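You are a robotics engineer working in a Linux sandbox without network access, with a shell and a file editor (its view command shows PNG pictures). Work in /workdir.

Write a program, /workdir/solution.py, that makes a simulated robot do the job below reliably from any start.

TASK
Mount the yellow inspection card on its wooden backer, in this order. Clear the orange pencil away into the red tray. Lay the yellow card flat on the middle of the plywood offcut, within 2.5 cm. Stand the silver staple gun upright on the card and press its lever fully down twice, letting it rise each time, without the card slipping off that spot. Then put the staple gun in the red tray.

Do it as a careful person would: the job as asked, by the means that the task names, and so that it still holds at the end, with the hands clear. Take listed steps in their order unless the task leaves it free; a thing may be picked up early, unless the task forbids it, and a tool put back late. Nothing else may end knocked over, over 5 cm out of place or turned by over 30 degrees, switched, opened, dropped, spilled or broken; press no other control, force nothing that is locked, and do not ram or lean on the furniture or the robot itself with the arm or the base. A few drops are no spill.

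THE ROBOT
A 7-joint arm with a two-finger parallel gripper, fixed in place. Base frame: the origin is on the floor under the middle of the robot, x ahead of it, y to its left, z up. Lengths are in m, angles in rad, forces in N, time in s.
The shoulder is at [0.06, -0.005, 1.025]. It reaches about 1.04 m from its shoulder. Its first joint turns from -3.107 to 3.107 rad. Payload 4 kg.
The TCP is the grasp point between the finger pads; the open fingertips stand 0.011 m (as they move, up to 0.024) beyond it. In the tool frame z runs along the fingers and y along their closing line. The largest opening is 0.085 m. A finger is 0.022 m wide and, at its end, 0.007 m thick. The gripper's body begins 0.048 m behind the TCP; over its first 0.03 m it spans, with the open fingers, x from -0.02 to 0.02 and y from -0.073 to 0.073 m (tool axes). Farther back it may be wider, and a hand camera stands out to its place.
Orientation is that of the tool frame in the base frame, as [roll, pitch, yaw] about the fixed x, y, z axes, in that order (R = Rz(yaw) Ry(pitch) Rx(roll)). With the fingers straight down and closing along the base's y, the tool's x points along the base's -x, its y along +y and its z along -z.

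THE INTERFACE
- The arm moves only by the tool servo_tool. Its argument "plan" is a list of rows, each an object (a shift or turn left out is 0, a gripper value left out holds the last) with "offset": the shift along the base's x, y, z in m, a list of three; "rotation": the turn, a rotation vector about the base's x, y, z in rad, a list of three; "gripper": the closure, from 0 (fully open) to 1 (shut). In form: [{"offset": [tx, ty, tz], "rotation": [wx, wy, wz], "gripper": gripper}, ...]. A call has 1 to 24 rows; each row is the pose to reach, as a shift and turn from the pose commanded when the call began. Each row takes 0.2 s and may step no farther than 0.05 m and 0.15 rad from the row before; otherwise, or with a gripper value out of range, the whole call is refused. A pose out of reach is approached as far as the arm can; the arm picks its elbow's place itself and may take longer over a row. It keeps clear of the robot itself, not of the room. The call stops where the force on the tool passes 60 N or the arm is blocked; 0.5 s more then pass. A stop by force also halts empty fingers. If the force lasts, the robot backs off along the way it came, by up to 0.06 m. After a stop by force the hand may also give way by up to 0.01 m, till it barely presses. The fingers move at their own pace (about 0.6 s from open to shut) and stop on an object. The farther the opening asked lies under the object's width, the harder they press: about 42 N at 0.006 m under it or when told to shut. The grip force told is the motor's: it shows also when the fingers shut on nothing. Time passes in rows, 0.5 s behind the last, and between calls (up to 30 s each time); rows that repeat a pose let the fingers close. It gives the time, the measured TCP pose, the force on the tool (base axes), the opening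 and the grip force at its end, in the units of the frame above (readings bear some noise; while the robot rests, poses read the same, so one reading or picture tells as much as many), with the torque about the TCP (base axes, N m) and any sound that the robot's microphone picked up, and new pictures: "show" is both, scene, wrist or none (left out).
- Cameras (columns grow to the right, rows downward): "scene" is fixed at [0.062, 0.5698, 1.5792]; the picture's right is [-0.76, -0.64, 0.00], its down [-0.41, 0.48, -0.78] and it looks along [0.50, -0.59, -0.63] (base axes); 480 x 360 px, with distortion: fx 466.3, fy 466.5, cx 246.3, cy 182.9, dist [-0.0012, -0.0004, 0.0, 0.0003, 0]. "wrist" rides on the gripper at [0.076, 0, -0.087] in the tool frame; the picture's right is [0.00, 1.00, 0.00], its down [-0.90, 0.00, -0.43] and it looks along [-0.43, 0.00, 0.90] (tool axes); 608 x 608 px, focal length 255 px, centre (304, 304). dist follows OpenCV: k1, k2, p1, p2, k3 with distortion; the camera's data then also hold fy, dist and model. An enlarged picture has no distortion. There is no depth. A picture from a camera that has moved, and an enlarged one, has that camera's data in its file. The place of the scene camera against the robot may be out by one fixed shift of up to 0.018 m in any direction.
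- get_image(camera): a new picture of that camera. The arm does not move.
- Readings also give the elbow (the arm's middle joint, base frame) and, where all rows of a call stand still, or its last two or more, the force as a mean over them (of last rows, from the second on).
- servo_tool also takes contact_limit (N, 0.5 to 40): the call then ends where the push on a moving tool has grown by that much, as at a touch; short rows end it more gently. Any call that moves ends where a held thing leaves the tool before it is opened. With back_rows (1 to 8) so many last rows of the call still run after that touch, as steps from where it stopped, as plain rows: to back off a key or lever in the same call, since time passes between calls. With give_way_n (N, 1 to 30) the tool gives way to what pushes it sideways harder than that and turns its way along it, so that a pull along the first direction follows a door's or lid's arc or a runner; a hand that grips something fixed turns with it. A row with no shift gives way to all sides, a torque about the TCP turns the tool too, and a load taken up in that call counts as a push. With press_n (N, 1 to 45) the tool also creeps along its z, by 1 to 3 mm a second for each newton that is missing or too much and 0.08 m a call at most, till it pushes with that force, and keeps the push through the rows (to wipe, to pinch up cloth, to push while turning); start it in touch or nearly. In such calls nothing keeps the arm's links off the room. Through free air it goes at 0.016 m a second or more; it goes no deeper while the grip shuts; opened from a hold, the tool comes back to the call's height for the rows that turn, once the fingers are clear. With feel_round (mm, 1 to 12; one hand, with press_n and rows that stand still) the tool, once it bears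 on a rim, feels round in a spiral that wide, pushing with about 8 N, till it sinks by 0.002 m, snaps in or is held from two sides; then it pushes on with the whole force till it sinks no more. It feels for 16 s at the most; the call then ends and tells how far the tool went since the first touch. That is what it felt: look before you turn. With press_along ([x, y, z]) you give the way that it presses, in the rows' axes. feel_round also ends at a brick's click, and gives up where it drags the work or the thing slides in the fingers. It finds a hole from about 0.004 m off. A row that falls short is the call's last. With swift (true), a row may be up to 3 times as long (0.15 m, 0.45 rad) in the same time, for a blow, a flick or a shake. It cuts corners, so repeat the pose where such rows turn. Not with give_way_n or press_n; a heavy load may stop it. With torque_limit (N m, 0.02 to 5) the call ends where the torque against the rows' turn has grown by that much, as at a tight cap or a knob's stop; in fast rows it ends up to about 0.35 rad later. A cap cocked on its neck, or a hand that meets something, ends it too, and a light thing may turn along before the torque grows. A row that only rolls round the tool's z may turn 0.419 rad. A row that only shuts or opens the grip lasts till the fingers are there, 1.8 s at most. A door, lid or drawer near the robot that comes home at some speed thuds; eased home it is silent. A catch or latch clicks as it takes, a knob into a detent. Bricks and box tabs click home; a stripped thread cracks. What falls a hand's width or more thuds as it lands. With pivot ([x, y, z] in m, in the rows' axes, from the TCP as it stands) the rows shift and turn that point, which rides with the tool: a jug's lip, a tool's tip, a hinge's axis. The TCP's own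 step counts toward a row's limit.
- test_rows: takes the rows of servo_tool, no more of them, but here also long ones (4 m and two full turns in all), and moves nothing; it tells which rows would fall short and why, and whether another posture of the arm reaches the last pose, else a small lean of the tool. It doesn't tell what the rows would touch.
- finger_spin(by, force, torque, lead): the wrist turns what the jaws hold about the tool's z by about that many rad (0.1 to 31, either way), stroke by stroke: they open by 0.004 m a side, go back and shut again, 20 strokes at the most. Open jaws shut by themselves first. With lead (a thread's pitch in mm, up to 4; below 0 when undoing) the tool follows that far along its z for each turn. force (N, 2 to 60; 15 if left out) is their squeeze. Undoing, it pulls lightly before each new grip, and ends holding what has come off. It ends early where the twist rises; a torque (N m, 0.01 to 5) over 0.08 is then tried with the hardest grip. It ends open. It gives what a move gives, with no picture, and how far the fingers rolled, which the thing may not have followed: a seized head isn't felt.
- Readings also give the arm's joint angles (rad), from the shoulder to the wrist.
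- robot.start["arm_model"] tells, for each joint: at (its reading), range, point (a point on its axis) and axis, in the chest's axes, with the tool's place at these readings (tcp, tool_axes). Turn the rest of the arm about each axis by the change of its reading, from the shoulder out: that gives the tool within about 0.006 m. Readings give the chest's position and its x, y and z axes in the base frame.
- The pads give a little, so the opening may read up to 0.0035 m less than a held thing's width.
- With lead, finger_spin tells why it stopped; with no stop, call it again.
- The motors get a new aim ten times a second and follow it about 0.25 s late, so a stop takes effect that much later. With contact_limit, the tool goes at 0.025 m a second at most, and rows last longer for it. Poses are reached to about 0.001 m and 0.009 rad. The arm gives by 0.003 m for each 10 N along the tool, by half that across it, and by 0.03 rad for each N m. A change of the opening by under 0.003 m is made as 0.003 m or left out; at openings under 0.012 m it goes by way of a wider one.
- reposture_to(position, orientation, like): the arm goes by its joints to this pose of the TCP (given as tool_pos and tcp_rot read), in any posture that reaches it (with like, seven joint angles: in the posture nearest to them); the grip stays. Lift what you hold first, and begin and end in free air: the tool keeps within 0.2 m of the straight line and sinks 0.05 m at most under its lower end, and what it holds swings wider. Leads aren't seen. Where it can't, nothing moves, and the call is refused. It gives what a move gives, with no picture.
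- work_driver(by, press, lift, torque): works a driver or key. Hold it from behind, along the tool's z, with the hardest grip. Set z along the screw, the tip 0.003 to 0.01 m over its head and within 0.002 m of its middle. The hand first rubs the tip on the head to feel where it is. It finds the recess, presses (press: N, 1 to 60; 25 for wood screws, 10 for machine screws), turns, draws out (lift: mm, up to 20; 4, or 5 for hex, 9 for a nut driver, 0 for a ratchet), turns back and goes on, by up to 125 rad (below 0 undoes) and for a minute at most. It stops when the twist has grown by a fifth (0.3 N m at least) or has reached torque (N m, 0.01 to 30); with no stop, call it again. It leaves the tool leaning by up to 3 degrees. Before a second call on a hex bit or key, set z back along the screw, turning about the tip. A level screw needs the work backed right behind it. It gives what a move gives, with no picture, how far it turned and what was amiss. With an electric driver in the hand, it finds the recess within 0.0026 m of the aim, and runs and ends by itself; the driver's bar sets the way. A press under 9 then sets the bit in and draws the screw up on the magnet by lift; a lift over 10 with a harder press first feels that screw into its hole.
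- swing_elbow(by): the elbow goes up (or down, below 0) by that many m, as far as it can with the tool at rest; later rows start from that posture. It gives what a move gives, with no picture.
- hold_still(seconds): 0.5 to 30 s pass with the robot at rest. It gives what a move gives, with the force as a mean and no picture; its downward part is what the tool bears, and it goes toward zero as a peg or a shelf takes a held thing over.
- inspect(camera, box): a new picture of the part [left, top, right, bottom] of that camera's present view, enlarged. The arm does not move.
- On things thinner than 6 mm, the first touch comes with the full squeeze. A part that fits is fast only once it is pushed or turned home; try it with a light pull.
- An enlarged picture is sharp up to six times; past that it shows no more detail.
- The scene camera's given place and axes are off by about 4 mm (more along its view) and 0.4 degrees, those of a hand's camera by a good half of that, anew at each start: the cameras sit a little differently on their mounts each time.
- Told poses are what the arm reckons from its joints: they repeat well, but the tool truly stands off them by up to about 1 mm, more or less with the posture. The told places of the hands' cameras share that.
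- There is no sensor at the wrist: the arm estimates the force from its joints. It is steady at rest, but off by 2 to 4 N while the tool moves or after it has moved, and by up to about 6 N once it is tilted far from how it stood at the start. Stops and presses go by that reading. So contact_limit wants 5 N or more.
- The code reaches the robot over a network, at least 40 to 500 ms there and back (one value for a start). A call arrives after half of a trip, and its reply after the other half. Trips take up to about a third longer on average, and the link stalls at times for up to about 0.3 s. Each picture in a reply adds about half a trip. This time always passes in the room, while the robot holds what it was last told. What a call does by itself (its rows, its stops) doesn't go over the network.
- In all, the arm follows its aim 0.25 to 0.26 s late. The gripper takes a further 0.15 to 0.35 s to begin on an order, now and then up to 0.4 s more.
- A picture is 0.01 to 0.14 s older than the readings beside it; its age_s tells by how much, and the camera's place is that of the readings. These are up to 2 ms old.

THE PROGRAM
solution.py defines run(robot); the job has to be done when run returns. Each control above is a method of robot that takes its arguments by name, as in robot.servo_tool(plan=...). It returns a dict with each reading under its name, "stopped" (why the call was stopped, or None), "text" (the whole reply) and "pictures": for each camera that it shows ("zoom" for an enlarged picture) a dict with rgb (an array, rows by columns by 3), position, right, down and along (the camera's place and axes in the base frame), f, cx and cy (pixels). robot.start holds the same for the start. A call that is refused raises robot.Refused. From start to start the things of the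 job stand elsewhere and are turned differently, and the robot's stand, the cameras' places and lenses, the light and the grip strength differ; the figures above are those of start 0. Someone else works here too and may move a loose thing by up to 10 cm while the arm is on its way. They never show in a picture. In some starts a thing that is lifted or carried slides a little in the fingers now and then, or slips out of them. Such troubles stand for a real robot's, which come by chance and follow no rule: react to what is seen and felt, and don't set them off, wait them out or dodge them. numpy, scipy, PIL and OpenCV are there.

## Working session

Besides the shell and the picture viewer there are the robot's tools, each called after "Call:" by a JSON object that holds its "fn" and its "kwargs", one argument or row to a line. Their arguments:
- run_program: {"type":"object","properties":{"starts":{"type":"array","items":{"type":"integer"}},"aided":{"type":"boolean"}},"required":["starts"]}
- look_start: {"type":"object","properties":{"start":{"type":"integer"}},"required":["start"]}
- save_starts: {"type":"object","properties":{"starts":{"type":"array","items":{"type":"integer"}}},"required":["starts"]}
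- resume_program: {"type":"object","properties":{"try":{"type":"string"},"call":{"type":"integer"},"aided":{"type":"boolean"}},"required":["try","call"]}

Start 0 reads:
clock: 0.0
tool_pos: [0.326, -0.1876, 1.2119]
tcp_rot: [-3.141, -0.002, 3.14]
wrist_force: [0.0, 0.0, 0.0]
ft_torque: [0.0, 0.0, 0.0]
gripper_width: 0.0851
finger_force: 0.0
joint angles: [-0.037, 0.04, 0.625, 1.292, -0.024, 1.817, -2.487]
elbow: [0.0809, -0.0069, 1.445]
chest position: [0.0, -0.0, 1.0248]
chest axes: [[1.0, -0.0002, 0.0], [0.0002, 1.0, 0.0], [0.0, 0.0, 1.0]]
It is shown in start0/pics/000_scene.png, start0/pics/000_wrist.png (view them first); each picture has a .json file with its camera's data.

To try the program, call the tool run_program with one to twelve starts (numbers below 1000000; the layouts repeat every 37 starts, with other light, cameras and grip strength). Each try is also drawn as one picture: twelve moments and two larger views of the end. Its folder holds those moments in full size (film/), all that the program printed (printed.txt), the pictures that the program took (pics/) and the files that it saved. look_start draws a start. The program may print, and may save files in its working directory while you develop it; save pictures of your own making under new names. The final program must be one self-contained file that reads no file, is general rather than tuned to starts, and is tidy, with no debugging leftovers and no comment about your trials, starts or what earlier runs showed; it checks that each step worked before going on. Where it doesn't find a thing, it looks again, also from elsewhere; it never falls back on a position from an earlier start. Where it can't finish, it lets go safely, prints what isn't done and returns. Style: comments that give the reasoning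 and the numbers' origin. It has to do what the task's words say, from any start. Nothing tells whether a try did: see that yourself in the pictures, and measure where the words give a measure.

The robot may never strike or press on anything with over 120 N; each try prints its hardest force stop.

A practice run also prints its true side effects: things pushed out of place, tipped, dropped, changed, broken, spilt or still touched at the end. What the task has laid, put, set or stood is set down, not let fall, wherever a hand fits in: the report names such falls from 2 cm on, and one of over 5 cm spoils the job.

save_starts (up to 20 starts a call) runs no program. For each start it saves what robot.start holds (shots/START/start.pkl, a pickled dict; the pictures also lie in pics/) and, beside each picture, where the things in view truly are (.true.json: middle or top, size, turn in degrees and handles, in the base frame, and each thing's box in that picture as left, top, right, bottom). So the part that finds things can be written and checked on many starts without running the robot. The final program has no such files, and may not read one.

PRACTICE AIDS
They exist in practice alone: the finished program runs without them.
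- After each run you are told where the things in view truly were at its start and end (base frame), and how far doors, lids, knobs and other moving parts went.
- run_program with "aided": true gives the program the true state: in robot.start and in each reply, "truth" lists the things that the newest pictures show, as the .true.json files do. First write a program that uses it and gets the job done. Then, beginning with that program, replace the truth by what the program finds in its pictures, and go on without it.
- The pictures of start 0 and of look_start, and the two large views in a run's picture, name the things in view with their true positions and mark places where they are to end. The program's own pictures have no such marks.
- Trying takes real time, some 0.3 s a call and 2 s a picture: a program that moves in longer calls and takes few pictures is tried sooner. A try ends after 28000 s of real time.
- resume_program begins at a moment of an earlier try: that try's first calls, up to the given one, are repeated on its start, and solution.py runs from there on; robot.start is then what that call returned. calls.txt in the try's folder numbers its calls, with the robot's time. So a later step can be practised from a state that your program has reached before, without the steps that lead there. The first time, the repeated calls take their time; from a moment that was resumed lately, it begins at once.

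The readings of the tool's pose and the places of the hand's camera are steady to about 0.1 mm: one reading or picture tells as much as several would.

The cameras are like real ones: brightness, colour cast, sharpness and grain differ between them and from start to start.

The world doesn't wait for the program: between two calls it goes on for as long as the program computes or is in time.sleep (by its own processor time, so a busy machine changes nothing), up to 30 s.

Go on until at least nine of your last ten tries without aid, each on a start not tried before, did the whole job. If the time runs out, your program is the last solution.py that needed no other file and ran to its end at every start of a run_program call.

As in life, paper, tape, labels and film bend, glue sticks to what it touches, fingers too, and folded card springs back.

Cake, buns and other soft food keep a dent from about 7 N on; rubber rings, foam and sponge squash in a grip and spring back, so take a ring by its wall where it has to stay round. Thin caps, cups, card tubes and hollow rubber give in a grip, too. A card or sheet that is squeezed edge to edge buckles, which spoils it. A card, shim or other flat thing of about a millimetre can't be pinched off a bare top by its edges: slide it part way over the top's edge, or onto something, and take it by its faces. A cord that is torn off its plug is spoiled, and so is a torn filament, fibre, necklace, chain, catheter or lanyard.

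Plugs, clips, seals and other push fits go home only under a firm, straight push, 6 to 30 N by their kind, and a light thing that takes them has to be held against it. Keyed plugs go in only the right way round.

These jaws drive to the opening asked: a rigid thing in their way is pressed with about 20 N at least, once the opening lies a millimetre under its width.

```bash
cd /workdir; ls -laR . | head -50; cat start0/pics/*.json; nproc; free -g; python3 -c "import numpy, scipy, cv2, PIL; print(numpy.__version__, scipy.__version__, cv2.__version__, PIL.__version__)"
```

```text
.:
total 16
drwxr-xr-x  4 agent agent 4096 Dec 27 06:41 .
drwxr-xr-x 22 root  root  4096 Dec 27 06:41 ..
drwxr-xr-x  2 agent agent 4096 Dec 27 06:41 pics
drwxr-xr-x  3 agent agent 4096 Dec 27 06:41 start0

./pics:
total 8
drwxr-xr-x 2 agent agent 4096 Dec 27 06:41 .
drwxr-xr-x 4 agent agent 4096 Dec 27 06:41 ..

./start0:
total 12
drwxr-xr-x 3 agent agent 4096 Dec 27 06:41 .
drwxr-xr-x 4 agent agent 4096 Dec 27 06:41 ..
drwxr-xr-x 2 agent agent 4096 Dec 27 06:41 pics

./start0/pics:
total 800
drwxr-xr-x 2 agent agent   4096 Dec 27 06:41 .
drwxr-xr-x 3 agent agent   4096 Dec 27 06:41 ..
-rw-r--r-- 1 agent agent    273 Jan  1  1970 000_scene.json
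-rw-r--r-- 1 agent agent 274020 Jan  1  1970 000_scene.png
-rw-r--r-- 1 agent agent    196 Jan  1  1970 000_wrist.json
-rw-r--r-- 1 agent agent 525728 Jan  1  1970 000_wrist.png
{"position": [0.062, 0.5698, 1.5792], "right": [-0.7649, -0.6441, 0.0], "down": [-0.405, 0.4809, -0.7776], "along": [0.5009, -0.5948, -0.6287], "f": 466.3, "cx": 246.3, "cy": 182.9, "fy": 466.5, "dist": [-0.0012, -0.0004, 0.0, 0.0003, 0], "model": "radial", "age_s": 0.083}{"position": [0.2509, -0.1865, 1.2982], "right": [-0.0003, 1.0, 0.0006], "down": [0.9035, 0.0001, 0.4287], "along": [0.4287, 0.0007, -0.9035], "f": 255.1, "cx": 304.0, "cy": 304.0, "age_s": 0.106}2
               total        used        free      shared  buff/cache   available
Mem:               3           0           3           0           0           3
Swap:              0           0           0
2.3.5 1.16.1 4.12.0 12.3.0
```

View /workdir/start0/pics/000_scene.png

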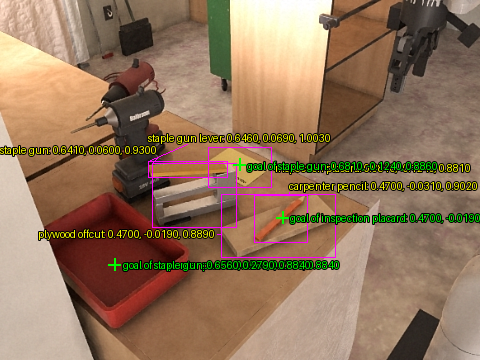

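View /workdir/start0/pics/000_wrist.png

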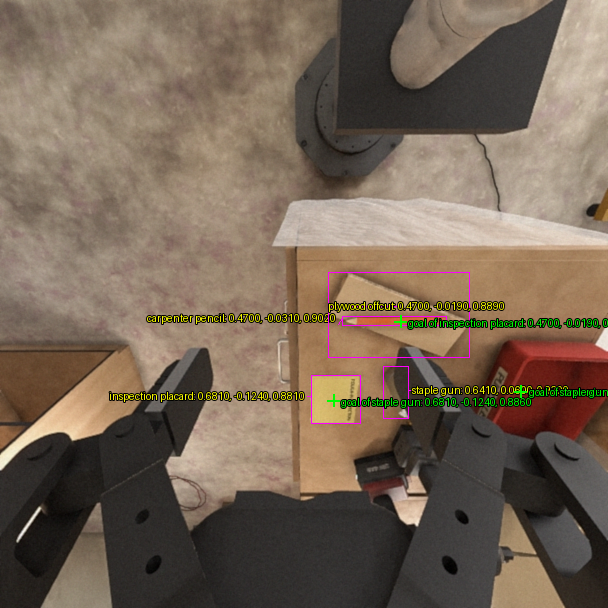

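Call:
{"fn": "save_starts", "kwargs": {
  "starts": [0,1,2,3,4,5,6,7,8,9,10,11,12,13,14,15,16,17,18,19]
}}

```text
shots/0: start.pkl, pics/000_scene.true.json, pics/000_wrist.true.json
shots/1: start.pkl, pics/000_scene.true.json, pics/000_wrist.true.json
shots/2: start.pkl, pics/000_scene.true.json, pics/000_wrist.true.json
shots/3: start.pkl, pics/000_scene.true.json, pics/000_wrist.true.json
shots/4: start.pkl, pics/000_scene.true.json, pics/000_wrist.true.json
shots/5: start.pkl, pics/000_scene.true.json, pics/000_wrist.true.json
shots/6: start.pkl, pics/000_scene.true.json, pics/000_wrist.true.json
shots/7: start.pkl, pics/000_scene.true.json, pics/000_wrist.true.json
shots/8: start.pkl, pics/000_scene.true.json, pics/000_wrist.true.json
shots/9: start.pkl, pics/000_scene.true.json, pics/000_wrist.true.json
shots/10: start.pkl, pics/000_scene.true.json, pics/000_wrist.true.json
shots/11: start.pkl, pics/000_scene.true.json, pics/000_wrist.true.json
shots/12: start.pkl, pics/000_scene.true.json, pics/000_wrist.true.json
shots/13: start.pkl, pics/000_scene.true.json, pics/000_wrist.true.json
shots/14: start.pkl, pics/000_scene.true.json, pics/000_wrist.true.json
shots/15: start.pkl, pics/000_scene.true.json, pics/000_wrist.true.json
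shots/16: start.pkl, pics/000_scene.true.json, pics/000_wrist.true.json
shots/17: start.pkl, pics/000_scene.true.json, pics/000_wrist.true.json
shots/18: start.pkl, pics/000_scene.true.json, pics/000_wrist.true.json
shots/19: start.pkl, pics/000_scene.true.json, pics/000_wrist.true.json
```

```bash
cd /workdir; ls -R shots/0; cat shots/0/pics/000_scene.true.json; echo; cat shots/0/pics/000_wrist.true.json; python3 -c "
import pickle
d=pickle.load(open('shots/0/start.pkl','rb'))
for k,v in d.items():
    if k=='pictures':
        for c,p in v.items(): print(c,{a:(b if a!='rgb' else b.shape) for a,b in p.items()})
    else: print(k,v)
"
```

```text
shots/0:
pics
start.pkl

shots/0/pics:
000_scene.json
000_scene.png
000_scene.true.json
000_wrist.json
000_wrist.png
000_wrist.true.json
{"time_s": 0.0, "things": [{"name": "carpenter pencil", "centre": [0.47, -0.031, 0.902], "size": [0.18, 0.014, 0.008], "yaw": -90.0, "tilt": 0, "foot_top_z": [0.898, 0.906], "box": [254, 195, 307, 242]}, {"name": "punch list tray", "top": [0.656, 0.279, 0.884], "size": [0.236, 0.156], "yaw": -3.0}, {"name": "inspection placard", "centre": [0.681, -0.124, 0.881], "size": [0.14, 0.1, 0.003], "yaw": 0.0, "tilt": 0, "foot_top_z": [0.88, 0.883], "box": [208, 147, 271, 187]}, {"name": "plywood offcut", "centre": [0.47, -0.019, 0.889], "size": [0.243, 0.08, 0.018], "yaw": -112.0, "tilt": 0, "foot_top_z": [0.88, 0.898], "box": [221, 194, 335, 257]}, {"name": "staple gun", "centre": [0.641, 0.06, 0.93], "size": [0.18, 0.05, 0.1], "yaw": -118.0, "tilt": 0, "foot_top_z": [0.88, 0.98], "handles": [[0.65, 0.078, 0.949]], "box": [152, 163, 236, 227]}, {"name": "staple gun lever", "centre": [0.646, 0.069, 1.003], "handles": [[0.674, 0.122, 1.022]], "moves": "turns", "axis": [-0.88, 0.47, 0.0], "pivot": [0.608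, -0.002, 0.986], "now": -0.0, "shut_open": [0.0, 17.0], "box": [148, 161, 227, 177]}]}
{"time_s": 0.0, "things": [{"name": "carpenter pencil", "centre": [0.47, -0.031, 0.902], "size": [0.18, 0.014, 0.008], "yaw": -90.0, "tilt": 0, "foot_top_z": [0.898, 0.906], "box": [342, 316, 446, 325]}, {"name": "punch list tray", "top": [0.656, 0.279, 0.884], "size": [0.236, 0.156], "yaw": -3.0}, {"name": "inspection placard", "centre": [0.681, -0.124, 0.881], "size": [0.14, 0.1, 0.003], "yaw": 0.0, "tilt": 0, "foot_top_z": [0.88, 0.883], "box": [311, 375, 360, 423]}, {"name": "plywood offcut", "centre": [0.47, -0.019, 0.889], "size": [0.243, 0.08, 0.018], "yaw": -112.0, "tilt": 0, "foot_top_z": [0.88, 0.898], "box": [328, 272, 469, 357]}, {"name": "staple gun", "centre": [0.641, 0.06, 0.93], "size": [0.18, 0.05, 0.1], "yaw": -118.0, "tilt": 0, "foot_top_z": [0.88, 0.98], "handles": [[0.65, 0.078, 0.949]], "box": [383, 366, 408, 418]}, {"name": "staple gun lever", "centre": [0.646, 0.069, 1.003], "handles": [[0.674, 0.122, 1.022]], "moves": "turns", "axis": [-0.88, 0.47, 0.0], "pivot": [0.608, -0.002, 0.986], "now": -0.0, "shut_open": [0.0, 17.0]}]}stopped None
text clock: 0.0
tool_pos: [0.326, -0.1876, 1.2119]
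tcp_rot: [-3.141, -0.002, 3.14]
wrist_force: [0.0, 0.0, 0.0]
ft_torque: [0.0, 0.0, 0.0]
gripper_width: 0.0851
finger_force: 0.0
joint angles: [-0.037, 0.04, 0.625, 1.292, -0.024, 1.817, -2.487]
elbow: [0.0809, -0.0069, 1.445]
chest position: [0.0, -0.0, 1.0248]
chest axes: [[1.0, -0.0002, 0.0], [0.0002, 1.0, 0.0], [0.0, 0.0, 1.0]]
clock 0.0
tool_pos [0.326, -0.1876, 1.2119]
tcp_rot [-3.141, -0.002, 3.14]
wrist_force [0.0, 0.0, 0.0]
ft_torque [0.0, 0.0, 0.0]
gripper_width 0.0851
finger_force 0.0
joint angles [-0.037, 0.04, 0.625, 1.292, -0.024, 1.817, -2.487]
elbow [0.0809, -0.0069, 1.445]
chest position [0.0, -0.0, 1.0248]
chest axes [[1.0, -0.0002, 0.0], [0.0002, 1.0, 0.0], [0.0, 0.0, 1.0]]
scene {'position': array([0.062 , 0.5698, 1.5792]), 'right': array([-0.7649, -0.6441,  0.    ]), 'down': array([-0.405 ,  0.4809, -0.7776]), 'along': array([ 0.5009, -0.5948, -0.6287]), 'f': 466.3, 'cx': 246.3, 'cy': 182.9, 'fy': 466.5, 'dist': array([-0.0012, -0.0004,  0.    ,  0.0003,  0.    ]), 'model': 'radial', 'age_s': 0.083, 'rgb': (360, 480, 3)}
wrist {'position': array([ 0.2509, -0.1865,  1.2982]), 'right': array([-3.e-04,  1.e+00,  6.e-04]), 'down': array([9.035e-01, 1.000e-04, 4.287e-01]), 'along': array([ 4.287e-01,  7.000e-04, -9.035e-01]), 'f': 255.1, 'cx': 304.0, 'cy': 304.0, 'age_s': 0.106, 'rgb': (608, 608, 3)}
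arm_model {'at': [-0.03683, 0.04084, 0.62483, 1.29207, -0.02443, 1.81759, -2.48692], 'range': [[-3.05433, 3.05433], [-2.19911, 2.19911], [-3.05433, 3.05433], [0.03491, 2.53073], [-3.05433, 3.05433], [-2.04204, 2.04204], [-3.05433, 3.05433]], 'point': [[0.06, 0.0, -0.1284], [0.0598, -0.0054, 0.0], [0.0681, -0.0121, 0.2102], [0.0806, -0.0073, 0.4203], [0.2448, -0.1255, 0.4708], [0.3264, -0.188, 0.4965], [0.3263, -0.1878, 0.3291]], 'axis': [[0.0, 0.0, 1.0], [0.0368, 0.9993, 0.0], [-0.0408, 0.0015, -0.9992], [0.614, 0.789, -0.0239], [-0.7691, 0.5911, -0.243], [0.6094, 0.7928, -0.0001], [0.0011, -0.0007, 1.0]], 'slides': [False, False, False, False, False, False, False], 'tcp': [0.3262, -0.1877, 0.187], 'tool_axes': [[-1.0, 0.0008, 0.0011], [0.0008, 1.0, 0.0007], [-0.0011, 0.0007, -1.0]]}
```

Call:
{"fn": "save_starts", "kwargs": {
  "starts": [20,21,22,23,24,25,26,27,28,29,30,31,32,33,34,35,36]
}}

```text
shots/20: start.pkl, pics/000_scene.true.json, pics/000_wrist.true.json
shots/21: start.pkl, pics/000_scene.true.json, pics/000_wrist.true.json
shots/22: start.pkl, pics/000_scene.true.json, pics/000_wrist.true.json
shots/23: start.pkl, pics/000_scene.true.json, pics/000_wrist.true.json
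shots/24: start.pkl, pics/000_scene.true.json, pics/000_wrist.true.json
shots/25: start.pkl, pics/000_scene.true.json, pics/000_wrist.true.json
shots/26: start.pkl, pics/000_scene.true.json, pics/000_wrist.true.json
shots/27: start.pkl, pics/000_scene.true.json, pics/000_wrist.true.json
shots/28: start.pkl, pics/000_scene.true.json, pics/000_wrist.true.json
shots/29: start.pkl, pics/000_scene.true.json, pics/000_wrist.true.json
shots/30: start.pkl, pics/000_scene.true.json, pics/000_wrist.true.json
shots/31: start.pkl, pics/000_scene.true.json, pics/000_wrist.true.json
shots/32: start.pkl, pics/000_scene.true.json, pics/000_wrist.true.json
shots/33: start.pkl, pics/000_scene.true.json, pics/000_wrist.true.json
shots/34: start.pkl, pics/000_scene.true.json, pics/000_wrist.true.json
shots/35: start.pkl, pics/000_scene.true.json, pics/000_wrist.true.json
shots/36: start.pkl, pics/000_scene.true.json, pics/000_wrist.true.json
```

```bash
cd /workdir; mkdir -p dev view; cat > dev/summ.py <<'E'
import json,pickle,numpy as np
for s in range(37):
    d=pickle.load(open(f'shots/{s}/start.pkl','rb'))
    T={}
    for c in ['wrist','scene']:
        for t in json.load(open(f'shots/{s}/pics/000_{c}.true.json'))['things']: T[t['name']]=t
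    print('==',s,'tcp',d['tool_pos'],d['tcp_rot'],'sh',d['chest position'],'cam',d['pictures']['scene']['position'],d['pictures']['scene']['f'],d['pictures']['scene']['rgb'].shape,d['pictures']['wrist']['f'])
    for n,t in T.items():
        print('   ',n[:16].ljust(16),t.get('centre',t.get('top')),t.get('size'),t.get('yaw'),t.get('foot_top_z',''),t.get('handles',''),t.get('pivot',''),t.get('shut_open',''))
E
python3 dev/summ.py | head -140
```

```text
== 0 tcp [0.326, -0.1876, 1.2119] [-3.141, -0.002, 3.14] sh [0.0, -0.0, 1.0248] cam [0.062  0.5698 1.5792] 466.3 (360, 480, 3) 255.1
    carpenter pencil [0.47, -0.031, 0.902] [0.18, 0.014, 0.008] -90.0 [0.898, 0.906]   
    punch list tray  [0.656, 0.279, 0.884] [0.236, 0.156] -3.0    
    inspection placa [0.681, -0.124, 0.881] [0.14, 0.1, 0.003] 0.0 [0.88, 0.883]   
    plywood offcut   [0.47, -0.019, 0.889] [0.243, 0.08, 0.018] -112.0 [0.88, 0.898]   
    staple gun       [0.641, 0.06, 0.93] [0.18, 0.05, 0.1] -118.0 [0.88, 0.98] [[0.65, 0.078, 0.949]]  
    staple gun lever [0.646, 0.069, 1.003] None None  [[0.674, 0.122, 1.022]] [0.608, -0.002, 0.986] [0.0, 17.0]
== 1 tcp [0.3553, -0.1235, 1.1829] [-3.141, 0.0, 3.141] sh [0.0001, 0.0001, 1.0249] cam [0.611 0.602 1.551] 419.3 (360, 480, 3) 255.1
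    carpenter pencil [0.469, 0.08, 0.902] [0.18, 0.014, 0.008] 180.0 [0.898, 0.906]   
    punch list tray  [0.797, -0.071, 0.884] [0.236, 0.156] 96.0    
    inspection placa [0.336, -0.408, 0.881] [0.14, 0.1, 0.003] -90.0 [0.88, 0.883]   
    plywood offcut   [0.481, 0.08, 0.889] [0.243, 0.08, 0.018] 158.0 [0.88, 0.898]   
    staple gun       [0.363, -0.104, 0.93] [0.18, 0.05, 0.1] -33.0 [0.88, 0.98] [[0.346, -0.093, 0.949]]  
    staple gun lever [0.355, -0.099, 1.003] None None  [[0.304, -0.066, 1.022]] [0.422, -0.142, 0.986] [0.0, 17.0]
    impact driver di [0.549, -0.244, 1.126] None None  [[0.548, -0.244, 1.13]] [0.553, -0.245, 1.117] [0.0, 50.0]
    cordless drill d [0.467, -0.36, 1.126] None None  [[0.466, -0.361, 1.13]] [0.471, -0.359, 1.117] [0.0, 50.0]
    impact driver    [0.57, -0.248, 1.028] [0.122, 0.066, 0.179] -10.0 [0.938, 1.117] [[0.577, -0.249, 1.008]]  
    cordless drill   [0.488, -0.352, 1.028] [0.124, 0.066, 0.179] 20.0 [0.938, 1.117] [[0.494, -0.35, 1.008]]  
    cordless drill c [0.571, -0.322, 1.088] None None   [0.546, -0.331, 1.088] [0.0, 360.0]
    cordless drill t [0.531, -0.337, 1.029] None None  [[0.541, -0.333, 1.029]]  [0.0, 0.008]
    impact driver ch [0.634, -0.259, 1.088] None None   [0.617, -0.256, 1.088] [0.0, 360.0]
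    impact driver tr [0.616, -0.256, 1.029] None None  [[0.626, -0.258, 1.029]]  [0.0, 0.008]
    battery pack     [0.499, -0.348, 0.909] [0.114, 0.076, 0.058] 20.0 [0.88, 0.938]   
== 2 tcp [0.3594, -0.1126, 1.1834] [3.14, 0.001, 3.142] sh [-0.0, 0.0001, 1.0248] cam [0.197  0.7298 1.5836] 414.5 (360, 480, 3) 255.1
    carpenter pencil [0.42, 0.019, 0.902] [0.18, 0.014, 0.008] -90.0 [0.898, 0.906]   
    punch list tray  [0.497, 0.301, 0.884] [0.236, 0.156] -3.0    
    inspection placa [0.605, -0.083, 0.881] [0.14, 0.1, 0.003] 0.0 [0.88, 0.883]   
    plywood offcut   [0.42, 0.031, 0.889] [0.243, 0.08, 0.018] -112.0 [0.88, 0.898]   
    staple gun       [0.59, 0.08, 0.93] [0.18, 0.05, 0.1] -90.0 [0.88, 0.98] [[0.59, 0.1, 0.949]]  
    staple gun lever [0.59, 0.09, 1.003] None None  [[0.59, 0.15, 1.022]] [0.59, 0.01, 0.986] [0.0, 17.0]
    impact driver di [0.744, 0.099, 1.126] None None  [[0.744, 0.098, 1.13]] [0.745, 0.103, 1.117] [0.0, 50.0]
== 3 tcp [0.3652, 0.0914, 1.1831] [-3.142, 0.0, 3.141] sh [-0.0, 0.0001, 1.0248] cam [ 1.259  -0.5323  1.7127] 488.5 (360, 480, 3) 255.1
    carpenter pencil [0.42, -0.031, 0.902] [0.18, 0.014, 0.008] -90.0 [0.898, 0.906]   
    punch list tray  [0.504, 0.24, 0.91] [0.26, 0.18, 0.06] 7.0 [0.88, 0.94]   
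    inspection placa [0.659, -0.142, 0.881] [0.14, 0.1, 0.003] 0.0 [0.88, 0.883]   
    plywood offcut   [0.42, -0.019, 0.889] [0.243, 0.08, 0.018] -112.0 [0.88, 0.898]   
    staple gun       [0.628, 0.005, 0.93] [0.18, 0.05, 0.1] 66.0 [0.88, 0.98] [[0.62, -0.013, 0.949]]  
    staple gun lever [0.624, -0.004, 1.003] None None  [[0.599, -0.059, 1.022]] [0.657, 0.069, 0.986] [0.0, 17.0]
    impact driver di [0.744, 0.049, 1.126] None None  [[0.744, 0.048, 1.13]] [0.745, 0.053, 1.117] [0.0, 50.0]
    impact driver ch [0.759, 0.134, 1.088] None None   [0.756, 0.117, 1.088] [0.0, 360.0]
    impact driver    [0.748, 0.07, 1.028] [0.122, 0.066, 0.179] 80.0 [0.938, 1.117] [[0.749, 0.077, 1.008]]  
== 4 tcp [0.3763, 0.264, 1.1832] [3.142, 0.0, -3.141] sh [-0.0002, -0.0002, 1.0247] cam [ 0.2892 -0.5604  1.6548] 459.7 (360, 480, 3) 255.1
    carpenter pencil [0.42, -0.081, 0.902] [0.18, 0.014, 0.008] -90.0 [0.898, 0.906]   
    punch list tray  [0.559, 0.24, 0.91] [0.26, 0.18, 0.06] 8.0 [0.88, 0.94]   
    inspection placa [0.674, -0.182, 0.881] [0.14, 0.1, 0.003] 0.0 [0.88, 0.883]   
    plywood offcut   [0.42, -0.069, 0.889] [0.243, 0.08, 0.018] -112.0 [0.88, 0.898]   
    staple gun       [0.627, -0.088, 0.93] [0.18, 0.05, 0.1] 179.0 [0.88, 0.98] [[0.647, -0.089, 0.949]]  
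    staple gun lever [0.637, -0.088, 1.003] None None  [[0.697, -0.09, 1.022]] [0.557, -0.087, 0.986] [0.0, 17.0]
    pipe wrench      [0.495, 0.569, 1.095] [0.338, 0.079, 0.03] -32.0 [0.925, 1.265] [[0.494, 0.569, 1.155]]  
    impact driver ch [0.759, 0.084, 1.088] None None   [0.756, 0.067, 1.088] [0.0, 360.0]
== 5 tcp [0.3569, -0.1191, 1.2117] [-3.141, 0.0, -3.142] sh [-0.0001, 0.0001, 1.0248] cam [0.1559 0.5714 1.7207] 373.5 (360, 480, 3) 255.1
    carpenter pencil [0.42, -0.031, 0.902] [0.18, 0.014, 0.008] -90.0 [0.898, 0.906]   
    punch list tray  [0.479, 0.289, 0.884] [0.236, 0.156] 7.0    
    inspection placa [0.651, -0.15, 0.881] [0.14, 0.1, 0.003] 0.0 [0.88, 0.883]   
    plywood offcut   [0.42, -0.019, 0.889] [0.243, 0.08, 0.018] -112.0 [0.88, 0.898]   
    staple gun       [0.64, 0.065, 0.93] [0.18, 0.05, 0.1] 83.0 [0.88, 0.98] [[0.638, 0.045, 0.949]]  
    staple gun lever [0.639, 0.055, 1.003] None None  [[0.632, -0.005, 1.022]] [0.648, 0.134, 0.986] [0.0, 17.0]
    impact driver di [0.744, 0.049, 1.126] None None  [[0.744, 0.048, 1.13]] [0.745, 0.053, 1.117] [0.0, 50.0]
== 6 tcp [0.3563, 0.1202, 1.1833] [3.141, 0.002, 3.141] sh [0.0, 0.0, 1.0248] cam [ 0.0928 -0.4762  1.6527] 478.0 (360, 480, 3) 255.1
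    carpenter pencil [0.42, -0.081, 0.902] [0.18, 0.014, 0.008] -90.0 [0.898, 0.906]   
    punch list tray  [0.653, 0.217, 0.91] [0.26, 0.18, 0.06] -6.0 [0.88, 0.94]   
    inspection placa [0.705, -0.185, 0.881] [0.14, 0.1, 0.003] 0.0 [0.88, 0.883]   
    plywood offcut   [0.42, -0.069, 0.889] [0.243, 0.08, 0.018] -112.0 [0.88, 0.898]   
    staple gun       [0.59, -0.02, 0.93] [0.18, 0.05, 0.1] -90.0 [0.88, 0.98] [[0.59, 0.0, 0.949]]  
    staple gun lever [0.59, -0.01, 1.003] None None  [[0.59, 0.05, 1.022]] [0.59, -0.09, 0.986] [0.0, 17.0]
    impact driver di [0.744, -0.001, 1.126] None None  [[0.744, -0.002, 1.13]] [0.745, 0.003, 1.117] [0.0, 50.0]
    impact driver ch [0.759, 0.084, 1.088] None None   [0.756, 0.067, 1.088] [0.0, 360.0]
    impact driver    [0.748, 0.02, 1.028] [0.122, 0.066, 0.179] 80.0 [0.938, 1.117] [[0.749, 0.027, 1.008]]  
    impact driver tr [0.756, 0.066, 1.029] None None  [[0.758, 0.076, 1.029]]  [0.0, 0.008]
== 7 tcp [0.3754, 0.0229, 1.1825] [3.14, -0.002, 3.14] sh [0.0001, 0.0001, 1.0249] cam [-0.2425  1.3554  1.9201] 488.5 (360, 480, 3) 255.1
    carpenter pencil [0.42, 0.019, 0.902] [0.18, 0.014, 0.008] -90.0 [0.898, 0.906]   
    punch list tray  [0.455, 0.315, 0.91] [0.26, 0.18, 0.06] -149.0 [0.88, 0.94]   
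    inspection placa [0.787, -0.112, 0.881] [0.14, 0.1, 0.003] 0.0 [0.88, 0.883]   
    plywood offcut   [0.42, 0.031, 0.889] [0.243, 0.08, 0.018] -112.0 [0.88, 0.898]   
    staple gun       [0.581, -0.064, 0.93] [0.18, 0.05, 0.1] -102.0 [0.88, 0.98] [[0.585, -0.044, 0.949]]  
    staple gun lever [0.583, -0.054, 1.003] None None  [[0.595, 0.005, 1.022]] [0.567, -0.133, 0.986] [0.0, 17.0]
    impact driver di [0.744, 0.099, 1.126] None None  [[0.744, 0.098, 1.13]] [0.745, 0.103, 1.117] [0.0, 50.0]
    impact driver    [0.748, 0.12, 1.028] [0.122, 0.066, 0.179] 80.0 [0.938, 1.117] [[0.749, 0.127, 1.008]]  
    impact driver ch [0.759, 0.184, 1.088] None None   [0.756, 0.167, 1.088] [0.0, 360.0]
    impact driver tr [0.756, 0.166, 1.029] None None  [[0.758, 0.176, 1.029]]  [0.0, 0.008]
== 8 tcp [0.2804, -0.2499, 1.2138] [3.14, -0.002, -3.141] sh [-0.0, -0.0001, 1.0249] cam [-0.5617  0.9765  1.9155] 488.5 (360, 480, 3) 255.1
    carpenter pencil [0.42, -0.031, 0.902] [0.18, 0.014, 0.008] -90.0 [0.898, 0.906]   
    punch list tray  [0.466, 0.281, 0.884] [0.236, 0.156] -7.0    
    inspection placa [0.643, -0.164, 0.881] [0.14, 0.1, 0.003] 0.0 [0.88, 0.883]   
    plywood offcut   [0.42, -0.019, 0.889] [0.243, 0.08, 0.018] -112.0 [0.88, 0.898]   
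    staple gun       [0.633, 0.037, 0.93] [0.18, 0.05, 0.1] 92.0 [0.88, 0.98] [[0.634, 0.017, 0.949]]  
    staple gun lever [0.633, 0.027, 1.003] None None  [[0.635, -0.033, 1.022]] [0.631, 0.107, 0.986] [0.0, 17.0]
== 9 tcp [0.3617, 0.1043, 1.2159] [3.14, 0.002, 3.14] sh [0.0002, 0.0, 1.0247] cam [ 0.868  -0.9431  1.7434] 488.5 (360, 480, 3) 255.1
    carpenter pencil [0.42, 0.019, 0.902] [0.18, 0.014, 0.008] -90.0 [0.898, 0.906]   
    punch list tray  [0.59, 0.3, 0.91] [0.26, 0.18, 0.06] 0.0 [0.88, 0.94]   
    inspection placa [0.891, -0.112, 0.881] [0.14, 0.1, 0.003] 0.0 [0.88, 0.883]   
    plywood offcut   [0.42, 0.031, 0.889] [0.243, 0.08, 0.018] -112.0 [0.88, 0.898]   
    staple gun       [0.599, 0.117, 0.93] [0.18, 0.05, 0.1] -44.0 [0.88, 0.98] [[0.585, 0.131, 0.949]]  
    staple gun lever [0.592, 0.124, 1.003] None None  [[0.549, 0.166, 1.022]] [0.649, 0.068, 0.986] [0.0, 17.0]
    impact driver di [0.744, 0.099, 1.126] None None  [[0.744, 0.098, 1.13]] [0.745, 0.103, 1.117] [0.0, 50.0]
    impact driver ch [0.759, 0.184, 1.088] None None   [0.756, 0.167, 1.088] [0.0, 360.0]
    impact driver    [0.748, 0.12, 1.028] [0.122, 0.066, 0.179] 80.0 [0.938, 1.117] [[0.749, 0.127, 1.008]]  
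    impact driver tr [0.756, 0.166, 1.029] None None  [[0.758, 0.176, 1.029]]  [0.0, 0.008]
== 10 tcp [0.3783, 0.261, 1.1828] [3.142, 0.0, 3.141] sh [0.0001, -0.0, 1.0249] cam [ 0.7169 -0.6093  1.5504] 373.3 (360, 480, 3) 255.1
    carpenter pencil [0.47, -0.031, 0.902] [0.18, 0.014, 0.008] -90.0 [0.898, 0.906]   
    punch list tray  [0.594, 0.274, 0.91] [0.26, 0.18, 0.06] -2.0 [0.88, 0.94]   
    inspection placa [0.722, -0.156, 0.881] [0.14, 0.1, 0.003] 0.0 [0.88, 0.883]   
    plywood offcut   [0.47, -0.019, 0.889] [0.243, 0.08, 0.018] -112.0 [0.88, 0.898]   
    staple gun       [0.63, 0.056, 0.93] [0.18, 0.05, 0.1] 67.0 [0.88, 0.98] [[0.622, 0.038, 0.949]]  
    staple gun lever [0.626, 0.047, 1.003] None None  [[0.602, -0.008, 1.022]] [0.658, 0.12, 0.986] [0.0, 17.0]
    pipe wrench      [0.545, 0.619, 1.095] [0.338, 0.079, 0.03] -32.0 [0.925, 1.265] [[0.544, 0.619, 1.155]]  
== 11 tcp [0.3562, 0.1209, 1.1824] [3.141, -0.002, -3.14] sh [-0.0001, -0.0, 1.0247] cam [ 0.1581 -0.3771  1.7445] 478.9 (360, 480, 3) 255.1
    carpenter pencil [0.42, -0.031, 0.902] [0.18, 0.014, 0.008] -90.0 [0.898, 0.906]   
    punch list tray  [0.517, 0.296, 0.91] [0.26, 0.18, 0.06] 175.0 [0.88, 0.94]   
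    inspection placa [0.729, -0.147, 0.881] [0.14, 0.1, 0.003] 0.0 [0.88, 0.883]   
    plywood offcut   [0.42, -0.019, 0.889] [0.243, 0.08, 0.018] -112.0 [0.88, 0.898]   
    staple gun       [0.612, -0.079, 0.93] [0.18, 0.05, 0.1] -81.0 [0.88, 0.98] [[0.609, -0.059, 0.949]]  
    staple gun lever [0.61, -0.069, 1.003] None None  [[0.601, -0.01, 1.022]] [0.623, -0.148, 0.986] [0.0, 17.0]
    impact driver di [0.744, 0.049, 1.126] None None  [[0.744, 0.048, 1.13]] [0.745, 0.053, 1.117] [0.0, 50.0]
    impact driver ch [0.759, 0.134, 1.088] None None   [0.756, 0.117, 1.088] [0.0, 360.0]
    impact driver    [0.748, 0.07, 1.028] [0.122, 0.066, 0.179] 80.0 [0.938, 1.117] [[0.749, 0.077, 1.008]]  
    impact driver tr [0.756, 0.116, 1.029] None None  [[0.758, 0.126, 1.029]]  [0.0, 0.008]
== 12 tcp [0.3674, 0.0811, 1.1837] [3.141, 0.002, 3.142] sh [-0.0001, -0.0001, 1.0248] cam [ 0.2567 -0.8842  1.7606] 488.5 (360, 480, 3) 255.1
    carpenter pencil [0.42, 0.019, 0.902] [0.18, 0.014, 0.008] -90.0 [0.898, 0.906]   
    punch list tray  [0.634, 0.326, 0.884] [0.236, 0.156] 1.0    
    inspection placa [0.785, -0.104, 0.881] [0.14, 0.1, 0.003] 0.0 [0.88, 0.883]   
    plywood offcut   [0.42, 0.031, 0.889] [0.243, 0.08, 0.018] -112.0 [0.88, 0.898]   
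    staple gun       [0.576, -0.007, 0.93] [0.18, 0.05, 0.1] 108.0 [0.88, 0.98] [[0.582, -0.026, 0.949]]  
    staple gun lever [0.579, -0.017, 1.003] None None  [[0.598, -0.074, 1.022]] [0.554, 0.059, 0.986] [0.0, 17.0]
    impact driver di [0.744, 0.099, 1.126] None None  [[0.744, 0.098, 1.13]] [0.745, 0.103, 1.117] [0.0, 50.0]
    impact driver    [0.748, 0.12, 1.028] [0.122, 0.066, 0.179] 80.0 [0.938, 1.117] [[0.749, 0.127, 1.008]]  
== 13 tcp [0.4281, 0.1685, 1.1836] [3.141, 0.002, -3.142] sh [0.0002, 0.0001, 1.0248] cam [ 0.1885 -0.5974  1.509 ] 488.5 (360, 480, 3) 255.1
    carpenter pencil [0.42, -0.031, 0.902] [0.18, 0.014, 0.008] -90.0 [0.898, 0.906]   
    punch list tray  [0.59, 0.25, 0.91] [0.26, 0.18, 0.06] 0.0 [0.88, 0.94]   
    inspection placa [0.649, -0.136, 0.881] [0.14, 0.1, 0.003] 0.0 [0.88, 0.883]   
    plywood offcut   [0.42, -0.019, 0.889] [0.243, 0.08, 0.018] -112.0 [0.88, 0.898]   
    staple gun       [0.59, 0.03, 0.93] [0.18, 0.05, 0.1] -90.0 [0.88, 0.98] [[0.59, 0.05, 0.949]]  
    staple gun lever [0.59, 0.04, 1.003] None None  [[0.59, 0.1, 1.022]] [0.59, -0.04, 0.986] [0.0, 17.0]
    impact driver di [0.744, 0.049, 1.126] None None  [[0.744, 0.048, 1.13]] [0.745, 0.053, 1.117] [0.0, 50.0]
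    impact driver ch [0.759, 0.134, 1.088] None None   [0.756, 0.117, 1.088] [0.0, 360.0]
    impact driver    [0.748, 0.07, 1.028] [0.122, 0.066, 0.179] 80.0 [0.938, 1.117] [[0.749, 0.077, 1.008]]  
    impact driver tr [0.756, 0.116, 1.029] None None  [[0.758, 0.126, 1.029]]  [0.0, 0.008]
    cordless drill c [0.822, 0.071, 1.088] None None   [0.831, 0.046, 1.088] [0.0, 360.0]
    battery pack rel [0.76, 0.142, 0.921] None None  [[0.761, 0.147, 0.914]] [0.76, 0.14, 0.934] [0.0, 14.0]
    battery pack     [0.75, 0.083, 0.909] [0.114, 0.076, 0.058] 80.0 [0.88, 0.938]   Traceback (most recent call last):
  File "/workdir/dev/summ.py", line 7, in <module>
    print('==',s,'tcp',d['tool_pos'],d['tcp_rot'],'sh',d['chest position'],'cam',d['pictures']['scene']['position'],d['pictures']['scene']['f'],d['pictures']['scene']['rgb'].shape,d['pictures']['wrist']['f'])
    ~~~~~^^^^^^^^^^^^^^^^^^^^^^^^^^^^^^^^^^^^^^^^^^^^^^^^^^^^^^^^^^^^^^^^^^^^^^^^^^^^^^^^^^^^^^^^^^^^^^^^^^^^^^^^^^^^^^^^^^^^^^^^^^^^^^^^^^^^^^^^^^^^^^^^^^^^^^^^^^^^^^^^^^^^^^^^^^^^^^^^^^^^^^^^^^^^^^^^^^^^^^^
BrokenPipeError: [Errno 32] Broken pipe
```

```bash
cd /workdir; cat > dev/mont.py <<'E'
import pickle,numpy as np,cv2
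for k in range(0,37,12):
    ims=[]
    for s in range(k,min(k+12,37)):
        d=pickle.load(open(f'shots/{s}/start.pkl','rb'))
        im=d['pictures']['scene']['rgb'][:,:,::-1].copy()
        im=cv2.resize(im,(480,360))
        cv2.putText(im,str(s),(5,25),0,0.9,(0,255,0),2)
        ims.append(im)
    while len(ims)%4: ims.append(ims[0]*0)
    cv2.imwrite(f'view/scene_{k}.png',np.vstack([np.hstack(ims[i:i+4]) for i in range(0,len(ims),4)]))
E
python3 dev/mont.py
```

```text
(no output)
```

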